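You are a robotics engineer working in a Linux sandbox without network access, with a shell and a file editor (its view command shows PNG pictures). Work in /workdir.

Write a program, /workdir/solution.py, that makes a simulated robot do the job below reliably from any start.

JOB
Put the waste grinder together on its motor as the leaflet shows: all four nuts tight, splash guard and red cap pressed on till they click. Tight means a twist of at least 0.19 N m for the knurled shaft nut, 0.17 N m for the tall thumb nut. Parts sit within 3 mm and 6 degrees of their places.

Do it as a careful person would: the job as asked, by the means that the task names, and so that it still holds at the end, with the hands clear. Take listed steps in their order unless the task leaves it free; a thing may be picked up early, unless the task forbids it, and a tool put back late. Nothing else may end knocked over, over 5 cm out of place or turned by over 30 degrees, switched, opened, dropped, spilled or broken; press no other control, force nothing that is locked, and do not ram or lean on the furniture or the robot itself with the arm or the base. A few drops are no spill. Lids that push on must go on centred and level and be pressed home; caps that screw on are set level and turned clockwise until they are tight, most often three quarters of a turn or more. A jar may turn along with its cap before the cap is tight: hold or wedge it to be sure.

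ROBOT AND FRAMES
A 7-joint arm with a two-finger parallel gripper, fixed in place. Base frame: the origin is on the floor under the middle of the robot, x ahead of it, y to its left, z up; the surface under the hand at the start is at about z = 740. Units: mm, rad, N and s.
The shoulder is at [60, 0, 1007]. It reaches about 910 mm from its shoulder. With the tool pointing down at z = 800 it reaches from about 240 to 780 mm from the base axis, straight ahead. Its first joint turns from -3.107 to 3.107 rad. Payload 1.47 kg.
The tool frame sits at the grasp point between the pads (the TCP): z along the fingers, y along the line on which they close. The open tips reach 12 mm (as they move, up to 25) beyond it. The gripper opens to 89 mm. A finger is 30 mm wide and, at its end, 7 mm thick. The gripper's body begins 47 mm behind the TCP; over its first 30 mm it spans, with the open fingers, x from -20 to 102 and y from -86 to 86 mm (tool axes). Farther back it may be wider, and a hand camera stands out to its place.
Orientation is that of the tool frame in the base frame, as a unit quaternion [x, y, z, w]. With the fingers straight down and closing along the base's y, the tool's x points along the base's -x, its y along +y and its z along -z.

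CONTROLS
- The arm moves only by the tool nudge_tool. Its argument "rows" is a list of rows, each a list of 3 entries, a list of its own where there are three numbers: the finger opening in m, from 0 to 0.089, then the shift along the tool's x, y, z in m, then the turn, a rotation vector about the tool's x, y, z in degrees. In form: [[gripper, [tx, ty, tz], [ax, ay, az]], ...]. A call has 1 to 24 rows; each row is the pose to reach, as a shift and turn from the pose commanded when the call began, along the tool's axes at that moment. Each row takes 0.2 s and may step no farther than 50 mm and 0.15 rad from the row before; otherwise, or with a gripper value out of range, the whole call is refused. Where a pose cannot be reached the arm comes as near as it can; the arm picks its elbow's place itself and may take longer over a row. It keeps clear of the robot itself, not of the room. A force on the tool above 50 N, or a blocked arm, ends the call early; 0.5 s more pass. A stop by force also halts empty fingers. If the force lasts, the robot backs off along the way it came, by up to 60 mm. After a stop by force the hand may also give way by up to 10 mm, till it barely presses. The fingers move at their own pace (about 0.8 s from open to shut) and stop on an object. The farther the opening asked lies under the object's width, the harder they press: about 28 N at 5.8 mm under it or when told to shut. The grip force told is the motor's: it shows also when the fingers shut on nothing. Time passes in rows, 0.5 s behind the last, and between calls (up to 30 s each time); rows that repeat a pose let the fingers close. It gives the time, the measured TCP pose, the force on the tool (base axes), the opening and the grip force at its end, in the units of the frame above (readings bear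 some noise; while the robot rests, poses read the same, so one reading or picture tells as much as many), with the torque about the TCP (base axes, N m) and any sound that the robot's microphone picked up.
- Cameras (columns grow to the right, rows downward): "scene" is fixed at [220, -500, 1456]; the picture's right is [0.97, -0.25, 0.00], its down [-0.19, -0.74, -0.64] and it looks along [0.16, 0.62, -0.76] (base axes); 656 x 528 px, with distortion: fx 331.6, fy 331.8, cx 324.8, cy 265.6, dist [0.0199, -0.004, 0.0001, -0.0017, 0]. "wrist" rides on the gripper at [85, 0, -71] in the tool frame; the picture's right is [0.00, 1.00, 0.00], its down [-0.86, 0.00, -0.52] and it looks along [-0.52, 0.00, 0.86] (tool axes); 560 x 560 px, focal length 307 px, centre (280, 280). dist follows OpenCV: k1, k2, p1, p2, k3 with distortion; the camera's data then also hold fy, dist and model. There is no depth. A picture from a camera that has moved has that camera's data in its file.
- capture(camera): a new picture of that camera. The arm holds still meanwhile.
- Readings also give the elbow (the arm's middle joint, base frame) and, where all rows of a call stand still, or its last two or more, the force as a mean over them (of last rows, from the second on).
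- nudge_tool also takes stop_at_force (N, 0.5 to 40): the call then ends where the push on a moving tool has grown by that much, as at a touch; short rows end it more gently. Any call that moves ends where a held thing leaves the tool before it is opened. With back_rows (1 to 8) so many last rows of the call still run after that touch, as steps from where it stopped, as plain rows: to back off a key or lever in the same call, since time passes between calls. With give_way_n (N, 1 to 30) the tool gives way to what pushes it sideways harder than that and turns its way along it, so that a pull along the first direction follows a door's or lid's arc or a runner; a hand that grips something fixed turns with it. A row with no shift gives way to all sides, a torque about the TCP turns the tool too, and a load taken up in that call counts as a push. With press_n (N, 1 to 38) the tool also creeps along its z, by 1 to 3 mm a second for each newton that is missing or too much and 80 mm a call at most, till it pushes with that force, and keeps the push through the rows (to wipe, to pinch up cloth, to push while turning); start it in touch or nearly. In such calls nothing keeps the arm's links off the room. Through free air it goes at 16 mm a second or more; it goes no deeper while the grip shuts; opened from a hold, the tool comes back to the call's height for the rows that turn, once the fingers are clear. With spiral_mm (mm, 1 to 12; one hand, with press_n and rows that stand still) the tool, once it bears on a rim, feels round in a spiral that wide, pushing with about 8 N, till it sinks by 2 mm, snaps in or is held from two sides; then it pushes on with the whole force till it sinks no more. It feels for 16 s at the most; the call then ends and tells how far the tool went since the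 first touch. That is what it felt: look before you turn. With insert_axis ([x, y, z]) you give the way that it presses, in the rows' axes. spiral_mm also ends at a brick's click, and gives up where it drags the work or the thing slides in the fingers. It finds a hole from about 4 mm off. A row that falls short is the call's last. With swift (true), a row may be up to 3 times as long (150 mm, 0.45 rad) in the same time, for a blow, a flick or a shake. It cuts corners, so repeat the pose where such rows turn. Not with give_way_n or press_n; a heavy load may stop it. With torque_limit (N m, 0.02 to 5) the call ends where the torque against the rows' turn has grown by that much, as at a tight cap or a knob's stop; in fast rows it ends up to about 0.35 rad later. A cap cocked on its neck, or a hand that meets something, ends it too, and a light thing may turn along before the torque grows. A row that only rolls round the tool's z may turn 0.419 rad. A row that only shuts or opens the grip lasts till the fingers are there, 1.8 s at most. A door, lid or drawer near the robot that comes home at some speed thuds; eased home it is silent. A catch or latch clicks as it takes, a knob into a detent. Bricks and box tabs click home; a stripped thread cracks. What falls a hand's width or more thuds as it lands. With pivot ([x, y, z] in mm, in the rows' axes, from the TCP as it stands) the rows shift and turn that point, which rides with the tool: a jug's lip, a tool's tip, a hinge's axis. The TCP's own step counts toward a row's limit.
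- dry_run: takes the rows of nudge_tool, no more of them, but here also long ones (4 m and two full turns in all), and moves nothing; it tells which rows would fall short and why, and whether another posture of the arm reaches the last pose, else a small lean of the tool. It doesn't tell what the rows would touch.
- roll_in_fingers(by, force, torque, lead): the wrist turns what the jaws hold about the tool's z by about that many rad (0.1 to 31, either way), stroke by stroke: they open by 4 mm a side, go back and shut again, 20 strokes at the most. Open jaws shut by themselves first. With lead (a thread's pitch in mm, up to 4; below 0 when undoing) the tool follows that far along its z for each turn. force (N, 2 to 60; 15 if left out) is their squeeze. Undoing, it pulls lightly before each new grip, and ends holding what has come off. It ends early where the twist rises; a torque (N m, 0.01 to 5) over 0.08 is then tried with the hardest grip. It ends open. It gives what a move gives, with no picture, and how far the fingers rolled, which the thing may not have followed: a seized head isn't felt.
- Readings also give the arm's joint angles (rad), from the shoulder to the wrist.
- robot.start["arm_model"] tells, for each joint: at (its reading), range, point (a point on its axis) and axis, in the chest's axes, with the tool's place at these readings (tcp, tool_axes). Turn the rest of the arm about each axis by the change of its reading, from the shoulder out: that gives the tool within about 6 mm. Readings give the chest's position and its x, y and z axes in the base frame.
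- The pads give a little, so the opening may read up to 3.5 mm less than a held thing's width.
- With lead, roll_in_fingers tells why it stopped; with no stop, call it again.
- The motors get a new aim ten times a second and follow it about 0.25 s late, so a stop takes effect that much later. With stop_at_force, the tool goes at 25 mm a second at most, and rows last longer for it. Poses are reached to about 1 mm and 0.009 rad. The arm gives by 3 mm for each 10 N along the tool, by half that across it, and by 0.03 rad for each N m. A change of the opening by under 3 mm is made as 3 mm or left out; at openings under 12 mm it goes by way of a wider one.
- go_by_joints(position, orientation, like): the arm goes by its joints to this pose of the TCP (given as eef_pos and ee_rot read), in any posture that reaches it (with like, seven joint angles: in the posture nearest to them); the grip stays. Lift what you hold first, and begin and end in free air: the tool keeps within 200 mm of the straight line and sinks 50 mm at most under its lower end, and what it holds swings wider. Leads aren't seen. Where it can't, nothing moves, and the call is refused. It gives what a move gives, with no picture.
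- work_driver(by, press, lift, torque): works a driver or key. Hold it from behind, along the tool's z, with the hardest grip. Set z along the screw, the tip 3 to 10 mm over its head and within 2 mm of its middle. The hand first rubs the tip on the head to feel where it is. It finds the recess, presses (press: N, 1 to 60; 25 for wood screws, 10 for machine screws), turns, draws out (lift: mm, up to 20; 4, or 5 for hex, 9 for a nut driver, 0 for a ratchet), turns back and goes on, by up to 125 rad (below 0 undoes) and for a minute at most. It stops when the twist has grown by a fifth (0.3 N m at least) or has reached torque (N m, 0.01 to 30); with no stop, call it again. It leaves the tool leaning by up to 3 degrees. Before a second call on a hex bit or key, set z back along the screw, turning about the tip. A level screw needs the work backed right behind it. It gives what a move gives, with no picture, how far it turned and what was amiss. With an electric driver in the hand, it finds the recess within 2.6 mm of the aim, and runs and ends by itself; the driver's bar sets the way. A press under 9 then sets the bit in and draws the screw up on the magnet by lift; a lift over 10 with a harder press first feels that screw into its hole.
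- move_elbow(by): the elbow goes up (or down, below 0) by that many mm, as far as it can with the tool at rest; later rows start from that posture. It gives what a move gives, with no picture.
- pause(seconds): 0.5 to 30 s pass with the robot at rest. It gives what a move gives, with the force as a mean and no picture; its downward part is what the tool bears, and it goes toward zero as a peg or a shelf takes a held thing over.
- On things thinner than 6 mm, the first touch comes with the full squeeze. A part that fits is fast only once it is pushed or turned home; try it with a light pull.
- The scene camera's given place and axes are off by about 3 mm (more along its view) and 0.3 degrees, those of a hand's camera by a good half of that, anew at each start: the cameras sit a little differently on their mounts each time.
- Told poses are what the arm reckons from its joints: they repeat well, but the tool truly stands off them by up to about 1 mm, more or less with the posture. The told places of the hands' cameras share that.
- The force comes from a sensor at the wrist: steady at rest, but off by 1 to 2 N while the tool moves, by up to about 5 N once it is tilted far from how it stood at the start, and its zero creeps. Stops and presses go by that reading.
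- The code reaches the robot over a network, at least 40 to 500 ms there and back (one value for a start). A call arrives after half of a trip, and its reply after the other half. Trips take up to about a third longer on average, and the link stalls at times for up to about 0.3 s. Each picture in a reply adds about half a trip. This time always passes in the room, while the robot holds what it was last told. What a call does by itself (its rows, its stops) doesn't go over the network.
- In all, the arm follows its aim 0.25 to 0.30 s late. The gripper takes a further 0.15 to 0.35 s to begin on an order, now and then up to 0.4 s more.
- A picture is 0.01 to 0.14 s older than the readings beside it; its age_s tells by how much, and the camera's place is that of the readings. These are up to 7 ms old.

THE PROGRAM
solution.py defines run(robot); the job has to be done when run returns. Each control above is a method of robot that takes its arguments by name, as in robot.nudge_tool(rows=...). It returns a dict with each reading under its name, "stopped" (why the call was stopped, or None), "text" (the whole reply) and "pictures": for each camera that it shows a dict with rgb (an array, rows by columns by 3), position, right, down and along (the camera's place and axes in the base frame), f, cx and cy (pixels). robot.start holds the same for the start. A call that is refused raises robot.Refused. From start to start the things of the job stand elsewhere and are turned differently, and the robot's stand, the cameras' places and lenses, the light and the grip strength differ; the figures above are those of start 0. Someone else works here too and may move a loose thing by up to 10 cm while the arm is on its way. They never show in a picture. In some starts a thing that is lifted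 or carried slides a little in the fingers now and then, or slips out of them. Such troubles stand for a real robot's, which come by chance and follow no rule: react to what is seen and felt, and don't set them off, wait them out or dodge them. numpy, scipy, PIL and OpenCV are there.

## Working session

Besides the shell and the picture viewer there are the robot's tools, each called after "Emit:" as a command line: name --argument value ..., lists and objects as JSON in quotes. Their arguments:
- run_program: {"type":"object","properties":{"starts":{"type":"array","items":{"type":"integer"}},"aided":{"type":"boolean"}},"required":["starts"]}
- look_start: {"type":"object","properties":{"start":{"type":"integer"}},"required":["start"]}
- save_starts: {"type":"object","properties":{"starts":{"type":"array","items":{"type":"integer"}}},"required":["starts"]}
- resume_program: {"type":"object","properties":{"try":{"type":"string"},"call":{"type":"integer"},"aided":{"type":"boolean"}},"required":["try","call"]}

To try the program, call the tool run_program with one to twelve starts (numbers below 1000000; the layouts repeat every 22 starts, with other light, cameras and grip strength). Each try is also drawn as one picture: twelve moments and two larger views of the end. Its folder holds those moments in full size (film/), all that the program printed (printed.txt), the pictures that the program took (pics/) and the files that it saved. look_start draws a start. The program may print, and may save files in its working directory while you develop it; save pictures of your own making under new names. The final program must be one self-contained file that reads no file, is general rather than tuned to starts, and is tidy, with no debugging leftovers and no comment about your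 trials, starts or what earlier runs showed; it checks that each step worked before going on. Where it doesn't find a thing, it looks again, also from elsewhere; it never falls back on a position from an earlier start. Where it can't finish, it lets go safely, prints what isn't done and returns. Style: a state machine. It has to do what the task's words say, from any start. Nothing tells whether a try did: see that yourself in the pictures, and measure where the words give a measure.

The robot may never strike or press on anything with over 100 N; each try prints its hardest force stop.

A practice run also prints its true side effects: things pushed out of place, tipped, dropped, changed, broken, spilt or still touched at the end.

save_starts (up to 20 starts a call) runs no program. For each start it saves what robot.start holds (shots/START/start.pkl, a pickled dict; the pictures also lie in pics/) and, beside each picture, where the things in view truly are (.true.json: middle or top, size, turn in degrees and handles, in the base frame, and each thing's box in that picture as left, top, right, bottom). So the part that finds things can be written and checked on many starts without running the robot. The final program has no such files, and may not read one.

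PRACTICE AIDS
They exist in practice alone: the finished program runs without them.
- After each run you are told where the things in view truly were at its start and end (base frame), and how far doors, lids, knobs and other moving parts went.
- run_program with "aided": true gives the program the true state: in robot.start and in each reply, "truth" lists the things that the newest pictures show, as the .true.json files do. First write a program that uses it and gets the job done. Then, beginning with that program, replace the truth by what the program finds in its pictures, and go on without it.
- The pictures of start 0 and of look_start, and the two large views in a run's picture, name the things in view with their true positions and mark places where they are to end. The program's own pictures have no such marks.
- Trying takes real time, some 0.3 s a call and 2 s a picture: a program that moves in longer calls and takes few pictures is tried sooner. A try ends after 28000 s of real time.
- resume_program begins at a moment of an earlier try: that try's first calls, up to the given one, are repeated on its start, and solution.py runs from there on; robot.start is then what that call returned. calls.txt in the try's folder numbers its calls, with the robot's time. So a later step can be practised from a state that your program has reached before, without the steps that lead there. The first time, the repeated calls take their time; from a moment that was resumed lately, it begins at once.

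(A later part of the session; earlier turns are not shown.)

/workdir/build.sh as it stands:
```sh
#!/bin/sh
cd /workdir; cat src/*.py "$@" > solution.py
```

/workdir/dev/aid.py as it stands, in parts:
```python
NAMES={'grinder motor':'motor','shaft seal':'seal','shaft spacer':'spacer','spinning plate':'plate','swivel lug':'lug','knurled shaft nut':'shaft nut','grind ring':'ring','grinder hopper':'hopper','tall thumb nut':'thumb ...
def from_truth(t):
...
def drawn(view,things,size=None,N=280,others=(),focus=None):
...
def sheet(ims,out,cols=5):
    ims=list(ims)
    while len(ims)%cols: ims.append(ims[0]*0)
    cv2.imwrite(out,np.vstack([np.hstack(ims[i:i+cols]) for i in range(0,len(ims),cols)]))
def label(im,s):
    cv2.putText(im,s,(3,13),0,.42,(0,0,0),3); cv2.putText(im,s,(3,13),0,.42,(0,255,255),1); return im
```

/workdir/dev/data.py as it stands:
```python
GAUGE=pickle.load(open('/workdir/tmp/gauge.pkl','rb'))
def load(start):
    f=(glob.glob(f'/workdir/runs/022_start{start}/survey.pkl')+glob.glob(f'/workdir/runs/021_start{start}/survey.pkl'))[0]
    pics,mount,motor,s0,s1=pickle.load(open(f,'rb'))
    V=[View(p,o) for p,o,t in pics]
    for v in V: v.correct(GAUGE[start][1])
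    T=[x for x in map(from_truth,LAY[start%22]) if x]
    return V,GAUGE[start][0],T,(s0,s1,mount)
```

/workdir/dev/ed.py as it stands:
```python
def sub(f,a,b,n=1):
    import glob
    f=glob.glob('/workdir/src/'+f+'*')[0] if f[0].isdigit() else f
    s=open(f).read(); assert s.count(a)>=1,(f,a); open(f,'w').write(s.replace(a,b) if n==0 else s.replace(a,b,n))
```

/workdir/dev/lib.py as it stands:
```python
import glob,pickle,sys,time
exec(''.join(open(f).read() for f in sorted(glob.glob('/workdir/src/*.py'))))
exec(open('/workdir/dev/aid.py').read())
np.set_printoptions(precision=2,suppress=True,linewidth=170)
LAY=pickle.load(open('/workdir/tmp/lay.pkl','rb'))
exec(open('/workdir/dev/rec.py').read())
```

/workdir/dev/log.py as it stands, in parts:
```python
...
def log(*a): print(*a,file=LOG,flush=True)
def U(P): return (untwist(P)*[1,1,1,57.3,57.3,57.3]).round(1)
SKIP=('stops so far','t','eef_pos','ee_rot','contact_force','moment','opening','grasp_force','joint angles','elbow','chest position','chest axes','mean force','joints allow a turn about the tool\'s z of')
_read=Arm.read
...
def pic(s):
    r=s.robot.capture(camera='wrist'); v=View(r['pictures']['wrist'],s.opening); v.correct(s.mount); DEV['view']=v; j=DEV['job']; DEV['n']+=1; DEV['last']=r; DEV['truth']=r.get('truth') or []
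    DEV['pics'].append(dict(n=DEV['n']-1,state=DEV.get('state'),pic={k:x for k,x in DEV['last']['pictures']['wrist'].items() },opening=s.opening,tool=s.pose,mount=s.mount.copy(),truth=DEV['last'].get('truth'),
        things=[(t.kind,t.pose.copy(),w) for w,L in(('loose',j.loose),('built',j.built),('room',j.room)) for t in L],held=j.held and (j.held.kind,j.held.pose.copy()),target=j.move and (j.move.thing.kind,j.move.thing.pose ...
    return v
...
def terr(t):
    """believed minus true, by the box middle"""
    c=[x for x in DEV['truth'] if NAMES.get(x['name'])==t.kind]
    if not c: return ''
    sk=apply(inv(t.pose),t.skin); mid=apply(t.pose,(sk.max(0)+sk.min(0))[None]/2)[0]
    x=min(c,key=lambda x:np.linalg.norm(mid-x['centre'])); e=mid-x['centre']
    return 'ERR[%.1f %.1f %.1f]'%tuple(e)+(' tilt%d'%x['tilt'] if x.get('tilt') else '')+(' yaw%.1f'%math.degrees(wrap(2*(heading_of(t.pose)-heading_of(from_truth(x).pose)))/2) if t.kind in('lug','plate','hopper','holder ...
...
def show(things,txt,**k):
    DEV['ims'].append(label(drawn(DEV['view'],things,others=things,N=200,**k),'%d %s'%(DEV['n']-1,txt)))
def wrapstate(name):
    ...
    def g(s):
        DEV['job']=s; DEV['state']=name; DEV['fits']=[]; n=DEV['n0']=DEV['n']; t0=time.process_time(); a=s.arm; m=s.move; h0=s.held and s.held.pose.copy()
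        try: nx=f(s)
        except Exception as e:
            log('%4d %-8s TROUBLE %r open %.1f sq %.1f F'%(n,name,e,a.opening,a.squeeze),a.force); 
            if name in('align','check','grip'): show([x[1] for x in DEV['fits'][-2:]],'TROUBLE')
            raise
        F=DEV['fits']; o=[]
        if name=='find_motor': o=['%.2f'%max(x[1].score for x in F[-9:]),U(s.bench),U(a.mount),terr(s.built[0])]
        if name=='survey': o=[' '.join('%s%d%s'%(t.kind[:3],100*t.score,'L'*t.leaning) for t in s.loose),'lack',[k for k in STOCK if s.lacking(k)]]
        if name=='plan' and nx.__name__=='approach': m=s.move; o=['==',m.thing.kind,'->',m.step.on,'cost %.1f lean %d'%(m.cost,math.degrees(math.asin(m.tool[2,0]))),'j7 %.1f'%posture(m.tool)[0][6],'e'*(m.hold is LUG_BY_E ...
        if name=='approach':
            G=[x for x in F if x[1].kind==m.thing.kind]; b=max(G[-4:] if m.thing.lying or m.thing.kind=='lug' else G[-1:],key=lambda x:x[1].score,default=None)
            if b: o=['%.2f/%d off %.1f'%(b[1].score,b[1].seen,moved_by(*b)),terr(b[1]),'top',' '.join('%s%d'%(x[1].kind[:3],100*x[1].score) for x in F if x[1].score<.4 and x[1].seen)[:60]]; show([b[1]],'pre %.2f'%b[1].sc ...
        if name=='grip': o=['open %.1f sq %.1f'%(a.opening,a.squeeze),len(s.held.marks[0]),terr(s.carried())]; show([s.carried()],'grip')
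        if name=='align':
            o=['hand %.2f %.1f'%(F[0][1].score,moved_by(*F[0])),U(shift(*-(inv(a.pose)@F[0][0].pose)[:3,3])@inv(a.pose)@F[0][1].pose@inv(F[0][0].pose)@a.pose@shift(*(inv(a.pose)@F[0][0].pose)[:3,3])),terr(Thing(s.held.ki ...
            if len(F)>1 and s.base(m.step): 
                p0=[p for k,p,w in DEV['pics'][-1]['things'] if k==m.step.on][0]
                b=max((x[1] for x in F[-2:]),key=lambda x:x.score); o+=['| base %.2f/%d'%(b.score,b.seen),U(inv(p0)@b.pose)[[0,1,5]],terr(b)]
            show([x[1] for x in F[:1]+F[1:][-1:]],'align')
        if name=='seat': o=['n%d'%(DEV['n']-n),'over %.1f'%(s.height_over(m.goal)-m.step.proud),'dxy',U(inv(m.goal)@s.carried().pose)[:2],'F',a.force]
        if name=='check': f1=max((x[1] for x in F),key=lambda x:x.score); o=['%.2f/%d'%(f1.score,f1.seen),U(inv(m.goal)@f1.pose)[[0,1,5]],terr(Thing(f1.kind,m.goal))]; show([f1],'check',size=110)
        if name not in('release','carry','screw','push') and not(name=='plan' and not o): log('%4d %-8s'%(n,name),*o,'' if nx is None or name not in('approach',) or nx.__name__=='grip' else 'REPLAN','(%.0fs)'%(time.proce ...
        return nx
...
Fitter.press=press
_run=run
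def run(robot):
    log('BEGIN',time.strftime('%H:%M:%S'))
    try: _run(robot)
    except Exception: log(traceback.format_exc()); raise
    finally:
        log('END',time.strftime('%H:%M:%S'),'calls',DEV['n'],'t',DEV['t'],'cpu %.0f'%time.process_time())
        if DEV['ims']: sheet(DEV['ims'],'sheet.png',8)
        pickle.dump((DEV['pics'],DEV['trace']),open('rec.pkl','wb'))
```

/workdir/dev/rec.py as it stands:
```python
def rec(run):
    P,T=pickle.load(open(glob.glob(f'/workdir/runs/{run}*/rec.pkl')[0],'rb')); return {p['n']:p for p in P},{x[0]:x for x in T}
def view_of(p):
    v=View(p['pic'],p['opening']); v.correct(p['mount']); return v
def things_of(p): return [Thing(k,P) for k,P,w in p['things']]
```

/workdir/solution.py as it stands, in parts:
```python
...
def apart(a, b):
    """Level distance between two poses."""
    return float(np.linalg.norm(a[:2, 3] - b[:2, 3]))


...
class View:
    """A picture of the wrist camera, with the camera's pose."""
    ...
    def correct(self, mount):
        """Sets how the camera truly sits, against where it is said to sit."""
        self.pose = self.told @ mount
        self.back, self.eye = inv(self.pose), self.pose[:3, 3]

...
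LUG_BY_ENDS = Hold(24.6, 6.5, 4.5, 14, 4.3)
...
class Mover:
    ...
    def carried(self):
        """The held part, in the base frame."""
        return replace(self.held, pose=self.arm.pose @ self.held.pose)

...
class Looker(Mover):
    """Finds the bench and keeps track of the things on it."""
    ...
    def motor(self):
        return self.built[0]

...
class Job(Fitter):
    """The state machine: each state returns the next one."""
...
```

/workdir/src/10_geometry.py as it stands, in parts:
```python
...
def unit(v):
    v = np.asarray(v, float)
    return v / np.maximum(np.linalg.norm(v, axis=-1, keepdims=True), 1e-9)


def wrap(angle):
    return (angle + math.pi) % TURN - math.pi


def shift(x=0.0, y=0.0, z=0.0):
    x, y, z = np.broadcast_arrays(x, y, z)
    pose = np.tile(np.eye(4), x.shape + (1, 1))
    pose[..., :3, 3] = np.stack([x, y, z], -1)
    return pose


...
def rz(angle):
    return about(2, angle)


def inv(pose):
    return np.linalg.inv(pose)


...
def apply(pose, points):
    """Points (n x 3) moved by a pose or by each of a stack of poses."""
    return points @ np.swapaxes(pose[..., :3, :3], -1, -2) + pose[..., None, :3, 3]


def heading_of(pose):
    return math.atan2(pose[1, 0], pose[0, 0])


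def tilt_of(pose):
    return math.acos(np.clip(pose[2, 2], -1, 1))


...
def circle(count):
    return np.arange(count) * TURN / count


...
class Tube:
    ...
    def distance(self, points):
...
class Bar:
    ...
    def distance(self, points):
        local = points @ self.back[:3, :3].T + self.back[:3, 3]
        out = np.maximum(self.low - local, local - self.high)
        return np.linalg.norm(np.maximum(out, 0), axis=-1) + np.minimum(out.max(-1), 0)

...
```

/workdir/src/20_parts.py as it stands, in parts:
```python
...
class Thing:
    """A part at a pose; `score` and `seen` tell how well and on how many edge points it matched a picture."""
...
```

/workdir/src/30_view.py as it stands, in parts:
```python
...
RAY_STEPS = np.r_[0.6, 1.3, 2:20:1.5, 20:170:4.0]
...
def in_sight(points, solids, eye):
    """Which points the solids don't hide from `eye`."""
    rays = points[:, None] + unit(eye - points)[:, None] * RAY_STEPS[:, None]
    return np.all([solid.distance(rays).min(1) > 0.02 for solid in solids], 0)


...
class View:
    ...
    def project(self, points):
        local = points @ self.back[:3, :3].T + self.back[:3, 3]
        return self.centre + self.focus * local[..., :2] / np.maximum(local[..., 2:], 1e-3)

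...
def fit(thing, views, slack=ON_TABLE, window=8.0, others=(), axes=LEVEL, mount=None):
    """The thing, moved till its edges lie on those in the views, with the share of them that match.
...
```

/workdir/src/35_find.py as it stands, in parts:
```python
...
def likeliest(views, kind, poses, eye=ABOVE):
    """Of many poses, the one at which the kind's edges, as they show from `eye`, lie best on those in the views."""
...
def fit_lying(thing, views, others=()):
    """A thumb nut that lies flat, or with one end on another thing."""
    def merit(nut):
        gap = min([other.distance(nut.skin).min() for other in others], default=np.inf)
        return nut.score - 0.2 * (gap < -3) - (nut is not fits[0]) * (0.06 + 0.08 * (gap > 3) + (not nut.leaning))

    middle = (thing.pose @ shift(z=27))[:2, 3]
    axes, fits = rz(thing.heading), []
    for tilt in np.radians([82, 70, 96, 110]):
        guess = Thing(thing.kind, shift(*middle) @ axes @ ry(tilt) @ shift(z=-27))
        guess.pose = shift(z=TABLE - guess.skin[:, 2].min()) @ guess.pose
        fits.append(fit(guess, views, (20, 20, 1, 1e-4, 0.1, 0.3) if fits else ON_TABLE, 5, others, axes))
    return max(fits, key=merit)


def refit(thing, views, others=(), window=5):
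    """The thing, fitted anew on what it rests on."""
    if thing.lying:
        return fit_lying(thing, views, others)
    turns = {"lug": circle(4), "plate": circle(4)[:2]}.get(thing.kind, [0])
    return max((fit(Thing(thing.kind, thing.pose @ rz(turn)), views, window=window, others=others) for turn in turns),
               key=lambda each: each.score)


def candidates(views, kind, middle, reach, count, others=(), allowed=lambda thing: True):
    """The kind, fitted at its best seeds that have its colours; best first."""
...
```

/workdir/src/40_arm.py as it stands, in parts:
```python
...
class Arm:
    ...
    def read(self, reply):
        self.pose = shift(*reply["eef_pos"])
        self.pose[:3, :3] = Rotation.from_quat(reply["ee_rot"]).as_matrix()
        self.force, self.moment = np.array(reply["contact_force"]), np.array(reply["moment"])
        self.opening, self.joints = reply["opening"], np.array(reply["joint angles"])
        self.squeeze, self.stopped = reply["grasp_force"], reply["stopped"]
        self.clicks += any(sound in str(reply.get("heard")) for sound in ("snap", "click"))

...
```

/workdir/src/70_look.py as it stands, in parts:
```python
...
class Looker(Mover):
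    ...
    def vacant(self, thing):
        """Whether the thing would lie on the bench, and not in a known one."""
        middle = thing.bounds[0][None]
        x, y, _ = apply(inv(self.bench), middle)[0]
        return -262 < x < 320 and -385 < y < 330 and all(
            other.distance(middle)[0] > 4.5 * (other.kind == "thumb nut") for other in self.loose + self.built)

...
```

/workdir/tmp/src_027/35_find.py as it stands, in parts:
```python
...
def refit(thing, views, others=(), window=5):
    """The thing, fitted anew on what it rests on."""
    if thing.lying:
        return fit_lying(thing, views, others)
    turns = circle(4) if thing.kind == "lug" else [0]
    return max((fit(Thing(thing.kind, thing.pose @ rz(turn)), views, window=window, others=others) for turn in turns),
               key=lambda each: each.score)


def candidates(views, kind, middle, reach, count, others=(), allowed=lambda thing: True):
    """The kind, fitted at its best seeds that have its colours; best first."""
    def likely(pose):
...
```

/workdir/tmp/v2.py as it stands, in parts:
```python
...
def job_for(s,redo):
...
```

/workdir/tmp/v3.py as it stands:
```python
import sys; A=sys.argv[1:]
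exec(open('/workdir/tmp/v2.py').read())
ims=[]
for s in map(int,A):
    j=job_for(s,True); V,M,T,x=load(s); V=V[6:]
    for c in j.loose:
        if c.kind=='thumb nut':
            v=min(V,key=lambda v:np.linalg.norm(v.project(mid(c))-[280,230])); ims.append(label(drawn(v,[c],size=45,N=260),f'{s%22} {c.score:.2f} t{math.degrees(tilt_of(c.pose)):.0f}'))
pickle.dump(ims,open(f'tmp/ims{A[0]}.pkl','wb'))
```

View /workdir/tmp/a.png

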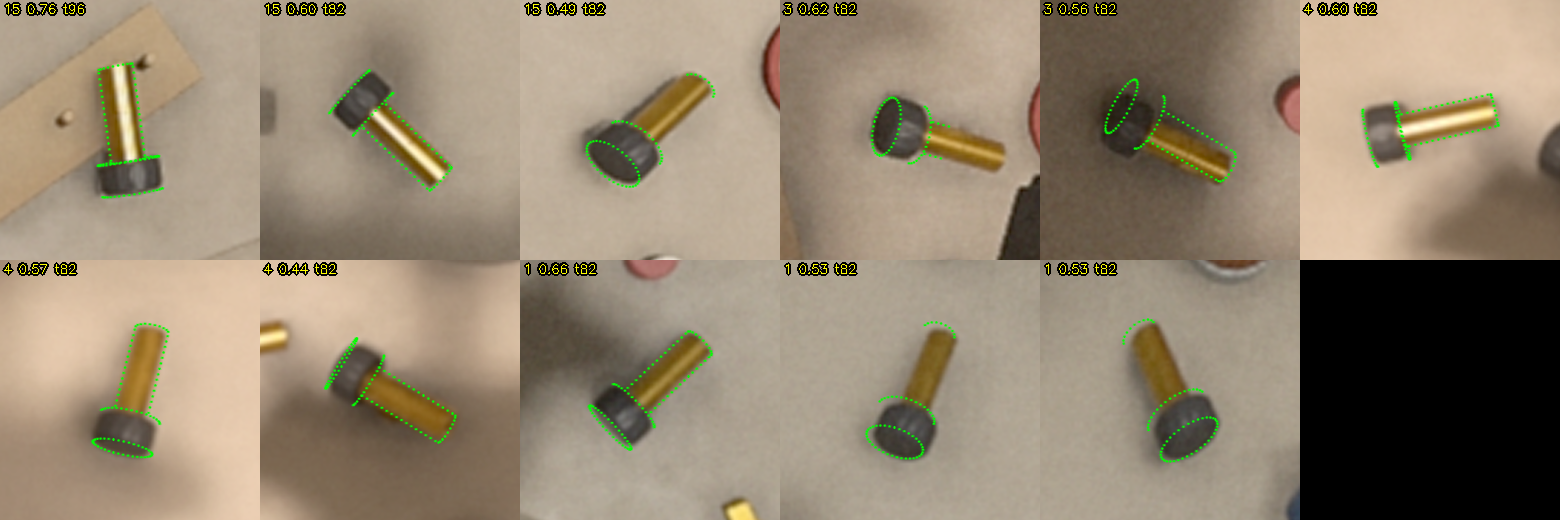

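```bash
cd /workdir && python3 - <<'E'
exec(open('dev/ed.py').read())
sub('35','''        return nut.score - 0.2 * (gap < -3) - (nut is not fits[0]) * (0.06 + 0.08 * (gap > 3) + (not nut.leaning))
''','''        possible = nut is fits[0] or nut.leaning and (gap < 3 or tilt_of(nut.pose) > 1.75)
        return nut.score + possible + 0.06 * (nut is fits[0]) - 0.2 * (gap < -3)
''')
sub('35','"""A thumb nut that lies flat, or with one end on another thing."""','"""A thumb nut that lies flat, with one end on another thing, or tipped onto its head."""')
E
cat > tmp/v4.py <<'E'
# accuracy of close-range refits against truth, for a visibility threshold
exec(open('/workdir/dev/lib.py').read())
import os,collections
TH=float(sys.argv[1])
def in_sight(points, solids, eye):
    rays = points[:, None] + unit(eye - points)[:, None] * RAY_STEPS[:, None]
    return np.all([solid.distance(rays).min(1) > TH for solid in solids], 0)
def mid(t):
    sk=apply(inv(t.pose),t.skin); return apply(t.pose,(sk.max(0)+sk.min(0))[None]/2)[0]
R=collections.defaultdict(list)
for d in sorted(glob.glob('runs/02[67]_*')):
    if not os.path.exists(d+'/rec.pkl'): continue
    P,T=rec(d[5:]); L=list(P.values())
    for a,b,c in zip(L,L[1:],L[2:]):
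        def err(f,p):
            C=[x for x in p['truth'] or [] if NAMES.get(x['name'])==f.kind]
            if not C: return
            x=min(C,key=lambda x:np.linalg.norm(mid(f)-x['centre'])); e=np.linalg.norm((mid(f)-x['centre'])[:2])
            dy=abs(math.degrees(wrap(2*(heading_of(f.pose)-heading_of(from_truth(x).pose)))/2)) if f.kind in('lug','plate','hopper','motor','holder') else abs(math.degrees(tilt_of(f.pose))-x.get('tilt',0))
            return e,f.score,dy
        th=things_of(b)
        if b['state']=='approach' and c['state']=='grip':
            k,pose=b['target'][:2]; t=Thing(k,pose); o=[x for x in th if np.abs(x.pose-pose).max()>1e-6]
            f=refit(t,[view_of(a),view_of(b)] if t.lying else [view_of(b)],o,8); R[k+'L'*t.lying].append(err(f,b))
        if b['state']=='align' and b['target'][3]!='table':
            base=[x for x in th if x.kind==b['target'][3]][0]; o=[x for x in th if x is not base]+[Thing(b['held'][0],b['tool']@b['held'][1])]
            f=max((fit(base,[view_of(b)],(3,3,.03,1e-4,1e-4,.04),w,o) for w in (4,12)),key=lambda x:x.score)
            if f.seen>=60: R['B '+base.kind].append(err(f,b))
        if b['state']=='check':
            f=fit(Thing(b['target'][0],b['target'][2]),[view_of(b)],(2,2,.03,1e-4,1e-4,.15),6,th); R['C '+f.kind].append(err(f,b))
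for k,v in sorted(R.items()):
    v=np.array([x for x in v if x]); print('%-12s n%3d err %.2f max %.1f score %.2f min %.2f ang %.1f max %.0f'%(k,len(v),np.median(v[:,0]),v[:,0].max(),np.median(v[:,1]),v[:,1].min(),v[:,2].mean(),v[:,2].max()))
E
(OMP_NUM_THREADS=1 python3 tmp/v4.py 0.02 > tmp/o1.txt & OMP_NUM_THREADS=1 python3 tmp/v4.py -0.001 > tmp/o2.txt; wait); paste tmp/o1.txt <(cut -c18- tmp/o2.txt)
```

```text
B holder     n 20 err 1.68 max 3.4 score 0.49 min 0.39 ang 0.6 max 2	 err 1.52 max 3.4 score 0.49 min 0.39 ang 0.6 max 2
B hopper     n 23 err 0.57 max 3.4 score 0.62 min 0.23 ang 0.4 max 1	 err 0.57 max 3.4 score 0.63 min 0.26 ang 0.4 max 1
B motor      n 86 err 0.75 max 2.3 score 0.62 min 0.50 ang 0.2 max 1	 err 0.75 max 2.3 score 0.62 min 0.50 ang 0.3 max 4
B plate      n 27 err 0.81 max 1.7 score 0.65 min 0.32 ang 18.6 max 89	 err 0.81 max 1.7 score 0.64 min 0.32 ang 18.6 max 88
C cap        n  7 err 0.90 max 1.1 score 0.62 min 0.56 ang 0.0 max 0	 err 0.88 max 1.1 score 0.63 min 0.61 ang 0.0 max 0
C guard      n 10 err 0.79 max 1.1 score 0.45 min 0.41 ang 0.0 max 0	 err 0.70 max 1.2 score 0.48 min 0.43 ang 0.0 max 0
C hopper     n 10 err 0.66 max 1.3 score 0.67 min 0.62 ang 0.2 max 0	 err 0.64 max 1.3 score 0.67 min 0.62 ang 0.2 max 0
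C lug        n 27 err 0.74 max 2.1 score 0.73 min 0.65 ang 0.7 max 5	 err 0.74 max 2.0 score 0.74 min 0.65 ang 0.7 max 5
C plate      n 13 err 0.92 max 1.8 score 0.71 min 0.46 ang 17.9 max 86	 err 0.93 max 1.8 score 0.72 min 0.47 ang 18.1 max 88
C ring       n 10 err 0.85 max 1.3 score 0.68 min 0.55 ang 0.0 max 0	 err 0.84 max 1.3 score 0.68 min 0.52 ang 0.0 max 0
C seal       n 14 err 0.65 max 1.6 score 0.66 min 0.61 ang 0.0 max 0	 err 0.64 max 1.6 score 0.69 min 0.62 ang 0.0 max 0
C shaft nut  n 15 err 0.63 max 1.2 score 0.80 min 0.70 ang 0.0 max 0	 err 0.64 max 1.1 score 0.82 min 0.71 ang 0.0 max 0
C spacer     n 15 err 0.66 max 1.5 score 0.74 min 0.68 ang 0.0 max 0	 err 0.67 max 1.5 score 0.76 min 0.70 ang 0.0 max 0
C thumb nut  n 65 err 0.86 max 5.5 score 0.54 min 0.00 ang 0.0 max 0	 err 0.94 max 5.6 score 0.60 min 0.00 ang 0.0 max 0
cap          n 17 err 1.03 max 2.0 score 0.64 min 0.53 ang 0.0 max 0	 err 1.14 max 2.0 score 0.66 min 0.58 ang 0.0 max 0
guard        n 11 err 0.76 max 1.3 score 0.44 min 0.40 ang 0.0 max 0	 err 0.75 max 1.3 score 0.46 min 0.42 ang 0.0 max 0
hopper       n 11 err 0.78 max 1.2 score 0.67 min 0.60 ang 0.2 max 0	 err 0.74 max 1.2 score 0.67 min 0.60 ang 0.2 max 0
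lug          n 35 err 0.75 max 1.7 score 0.72 min 0.55 ang 1.0 max 3	 err 0.75 max 1.7 score 0.72 min 0.56 ang 1.0 max 3
plate        n 13 err 0.91 max 1.7 score 0.66 min 0.46 ang 5.2 max 59	 err 0.91 max 1.7 score 0.65 min 0.47 ang 5.2 max 59
ring         n 15 err 0.81 max 1.4 score 0.60 min 0.53 ang 0.0 max 0	 err 0.82 max 1.3 score 0.60 min 0.52 ang 0.0 max 0
seal         n 14 err 1.05 max 2.3 score 0.72 min 0.61 ang 0.0 max 0	 err 1.02 max 2.3 score 0.72 min 0.62 ang 0.0 max 0
shaft nut    n 18 err 0.84 max 1.3 score 0.84 min 0.75 ang 0.0 max 0	 err 0.83 max 1.3 score 0.83 min 0.71 ang 0.0 max 0
spacer       n 15 err 0.84 max 2.1 score 0.70 min 0.52 ang 0.0 max 0	 err 0.86 max 2.1 score 0.70 min 0.53 ang 0.0 max 0
thumb nut    n 28 err 0.60 max 1.6 score 0.48 min 0.40 ang 0.0 max 0	 err 0.61 max 1.5 score 0.57 min 0.45 ang 0.0 max 0
thumb nutL   n 38 err 0.61 max 1.6 score 0.60 min 0.46 ang 0.0 max 1	 err 0.58 max 2.0 score 0.63 min 0.52 ang 0.0 max 1
```

```bash
cd /workdir && python3 - <<'E'
exec(open('dev/ed.py').read())
sub('30','.min(1) > 0.02 for','.min(1) > -0.001 for')
sub('35','''    turns = {"lug": circle(4), "plate": circle(4)[:2]}.get(thing.kind, [0])
    return max((fit(Thing(thing.kind, thing.pose @ rz(turn)), views, window=window, others=others) for turn in turns),
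               key=lambda each: each.score)
''','''    turns = circle(4) if thing.kind == "lug" else [0]
    fits = [fit(Thing(thing.kind, thing.pose @ rz(turn)), views, window=window, others=others) for turn in turns]
    if thing.kind == "plate":
        pose = likeliest(views, "plate", fits[0].pose @ rz(np.radians(np.arange(-90, 90, 2))))
        fits.append(fit(Thing("plate", pose), views, window=3, others=others))
    return max(fits, key=lambda each: each.score)
''')
E
sed -i "s/            return e,f.score,dy/            if dy>3 or e>3: print(d[-2:],p['n'],p['state'],f.kind,'%.1f %.2f %.0f'%(e,f.score,dy),f.seen)\n            return e,f.score,dy/" tmp/v4.py
(OMP_NUM_THREADS=1 python3 tmp/v4.py -0.001 | grep -v " n *[0-9]* err" > tmp/o1.txt & OMP_NUM_THREADS=1 python3 tmp/v3.py 25 26 37 23 28 > tmp/o2.txt; wait); cat tmp/o1.txt tmp/o2.txt
```

```text
46 490 align holder 3.4 0.44 0 219
48 50 check thumb nut 3.4 0.32 0 125
45 109 check plate 0.6 0.47 87 301
45 123 align plate 0.3 0.41 88 186
45 164 align plate 0.3 0.32 87 355
45 183 align plate 0.1 0.52 86 159
45 774 check thumb nut 4.4 0.41 0 82
45 777 check thumb nut 3.6 0.00 0 6
49 399 check thumb nut 3.4 0.58 0 88
49 811 align hopper 3.4 0.34 0 104
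59 107 check thumb nut 5.6 0.32 0 129
60 121 check plate 1.6 0.48 88 313
60 135 align plate 0.5 0.37 88 320
60 154 align plate 0.7 0.44 88 316
64 88 check plate 1.8 0.51 59 299
64 102 align plate 0.7 0.41 59 341
64 126 check lug 0.7 0.65 5 84
65 559 align motor 0.2 0.50 4 189
70 164 approach lug 0.9 0.74 3 79
3 SEE ['thumb nut'] 310MB
4 SEE thu59(e2 y9 t114/109) [] 353MB
15 SEE thu74(e2 y-3 t95/96) [] 355MB
1 SEE [] 355MB
6 SEE [] 355MB
```

```bash
cd /workdir && cat > tmp/v5.py <<'E'
A=1
exec(open('/workdir/tmp/v2.py').read())
s=int(sys.argv[1]); j=job_for(s,False); V,M,T,x=load(s); V=V[6:]; ims=[]
print([ (t['centre'],t['yaw'],t.get('tilt')) for t in LAY[s%22] if 'thumb' in t['name']],[mid(t).round() for t in j.loose if t.kind=='thumb nut'])
for t in T:
    if t.kind=='thumb nut':
        for v in sorted(V,key=lambda v:np.linalg.norm(v.project(mid(t))-[280,230]))[:2]: ims.append(label(drawn(v,[t],size=55,N=260),'truth'))
C=candidates(V,'thumb nut',(M@shift(30,-30))[:3,3],440,6,[o for o in j.obstacles if o.kind!='thumb nut'])
for c in C:
    print(mid(c).round(),'%.2f t%.0f'%(c.score,math.degrees(tilt_of(c.pose))),j.vacant(c))
    v=min(V,key=lambda v:np.linalg.norm(v.project(mid(c))-[280,230])); ims.append(label(drawn(v,[c],size=55,N=260),'%.2f'%c.score))
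sheet(ims,'tmp/a.png',6)
E
python3 tmp/v5.py 25
```

```text
[([328.0, 67.0, 750.0], -168.0, 82), ([342.0, -206.0, 750.0], 168.0, 82), ([260.0, -202.0, 750.0], -99.0, 80)] [array([ 342., -207.,  751.]), array([328.,  65., 751.])]
[ 342. -207.  751.] 0.70 t82 False
[329.  65. 751.] 0.58 t82 False
[175. 197. 751.] 0.34 t82 False
[186. 197. 751.] 0.34 t82 False
[335. -23. 755.] 0.28 t63 True
[214.  51. 751.] 0.21 t82 False
```

View /workdir/tmp/a.png

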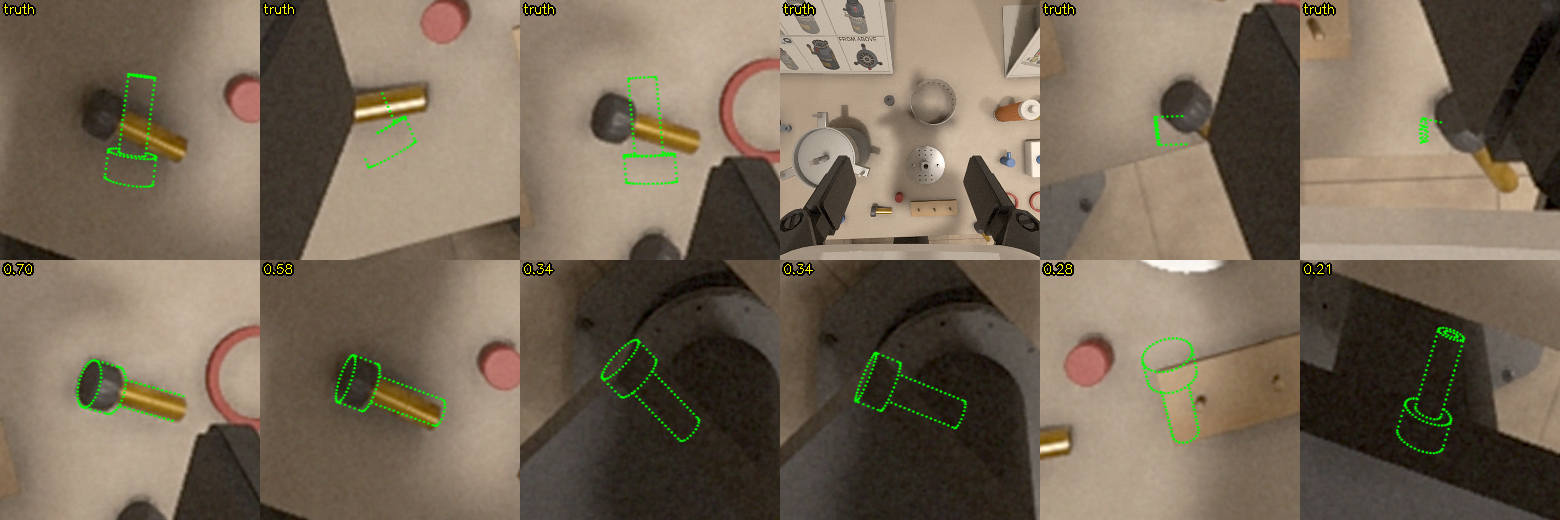

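```bash
cd /workdir && python3 - <<'E'
exec(open('dev/ed.py').read())
f='dev/log.py'
sub(f,"SKIP=('stops so far',","SKIP=('hardest press of base, trunk or arm so far','stops so far',")
sub(f,"pic={k:x for k,x in DEV['last']['pictures']['wrist'].items() }","pic={k:x for k,x in DEV['last']['pictures']['wrist'].items() if k!='rgb'}")
sub(f,"len(s.held.marks[0]),terr(s.carried())]; show([s.carried()],'grip')","]")
s=open(f).read(); a=s.index("            o=['hand %.2f"); b=s.index("            if len(F)>1 and s.base")
s=s[:a]+"            o=[terr(Thing(s.held.kind,DEV['pics'][-1]['tool']@s.held.pose))] if F else []\n"+s[b:]
s=s.replace("if len(F)>1 and s.base(m.step)","if F").replace("            show([x[1] for x in F[:1]+F[1:][-1:]],'align')","                show([Thing(s.held.kind,DEV['pics'][-1]['tool']@s.held.pose),b],'align')")
s=s.replace("'e'*(m.hold is LUG_BY_ENDS)+'s'*m.hold.slant]","'h%d'%m.hold.cost if m.hold.cost else '']")
s=s.replace("_run=run\n","""class Spy:
    def __init__(s,r): s.r=r
    def __getattr__(s,k):
        f=getattr(s.r,k)
        if k not in('go_by_joints','move_elbow','nudge_tool'): return f
        def g(**a):
            try: r=f(**a)
            except s.r.Refused as e: log('      > REFUSED',DEV['n'],k,str(e)[:200],np.array(a.get('like',[])),'from',DEV['trace'][-1][8]); raise
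            if k=='move_elbow': log('      > elbow',DEV['n'],DEV['trace'][-1][8],np.array(r['joint angles']))
            elif k=='go_by_joints' and np.abs(np.array(r['joint angles'])-a['like']).max()>.3: log('      > POSTURE',DEV['n'],np.array(a['like']),np.array(r['joint angles']))
            return r
        return g
_run=run
""").replace("try: _run(robot)","try: _run(Spy(robot))")
open(f,'w').write(s)
open('dev/rec.py','w').write('''def rec(run):
    d=glob.glob(f'/workdir/runs/{run}*/rec.pkl')[0]; P,T=pickle.load(open(d,'rb'))
    for p in P: p['dir']=d[:-8]
    return {p['n']:p for p in P},{x[0]:x for x in T}
def view_of(p):
    pic=dict(p['pic'])
    if 'rgb' not in pic: pic['rgb']=cv2.imread('%s/pics/%03d_wrist.png'%(p['dir'],p['n']))[...,::-1].copy()
    v=View(pic,p['opening']); v.correct(p['mount']); return v
def things_of(p): return [Thing(k,P) for k,P,w in p['things']]
''')
open('dev/x1.py','w').write('''
_spot=Looker.spot_motor
def spot(s,home):
    r=_spot(s,home); F=sorted((x[1] for x in DEV['fits']),key=lambda f:-f.score)
    log('spot',r,terr(s.motor),' '.join('%d/%d(%d)'%(f.score*100,f.seen,apart(f.pose,s.motor.pose)) for f in F if f.seen>150)[:150]); DEV['fits']=[]; return r
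Looker.spot_motor=spot
def stop(s): return None
Job.survey=stop
''')
E
./build.sh dev/aid.py dev/log.py dev/x1.py; python3 -c "import ast;ast.parse(open('solution.py').read())"
```

```text
(no output)
```

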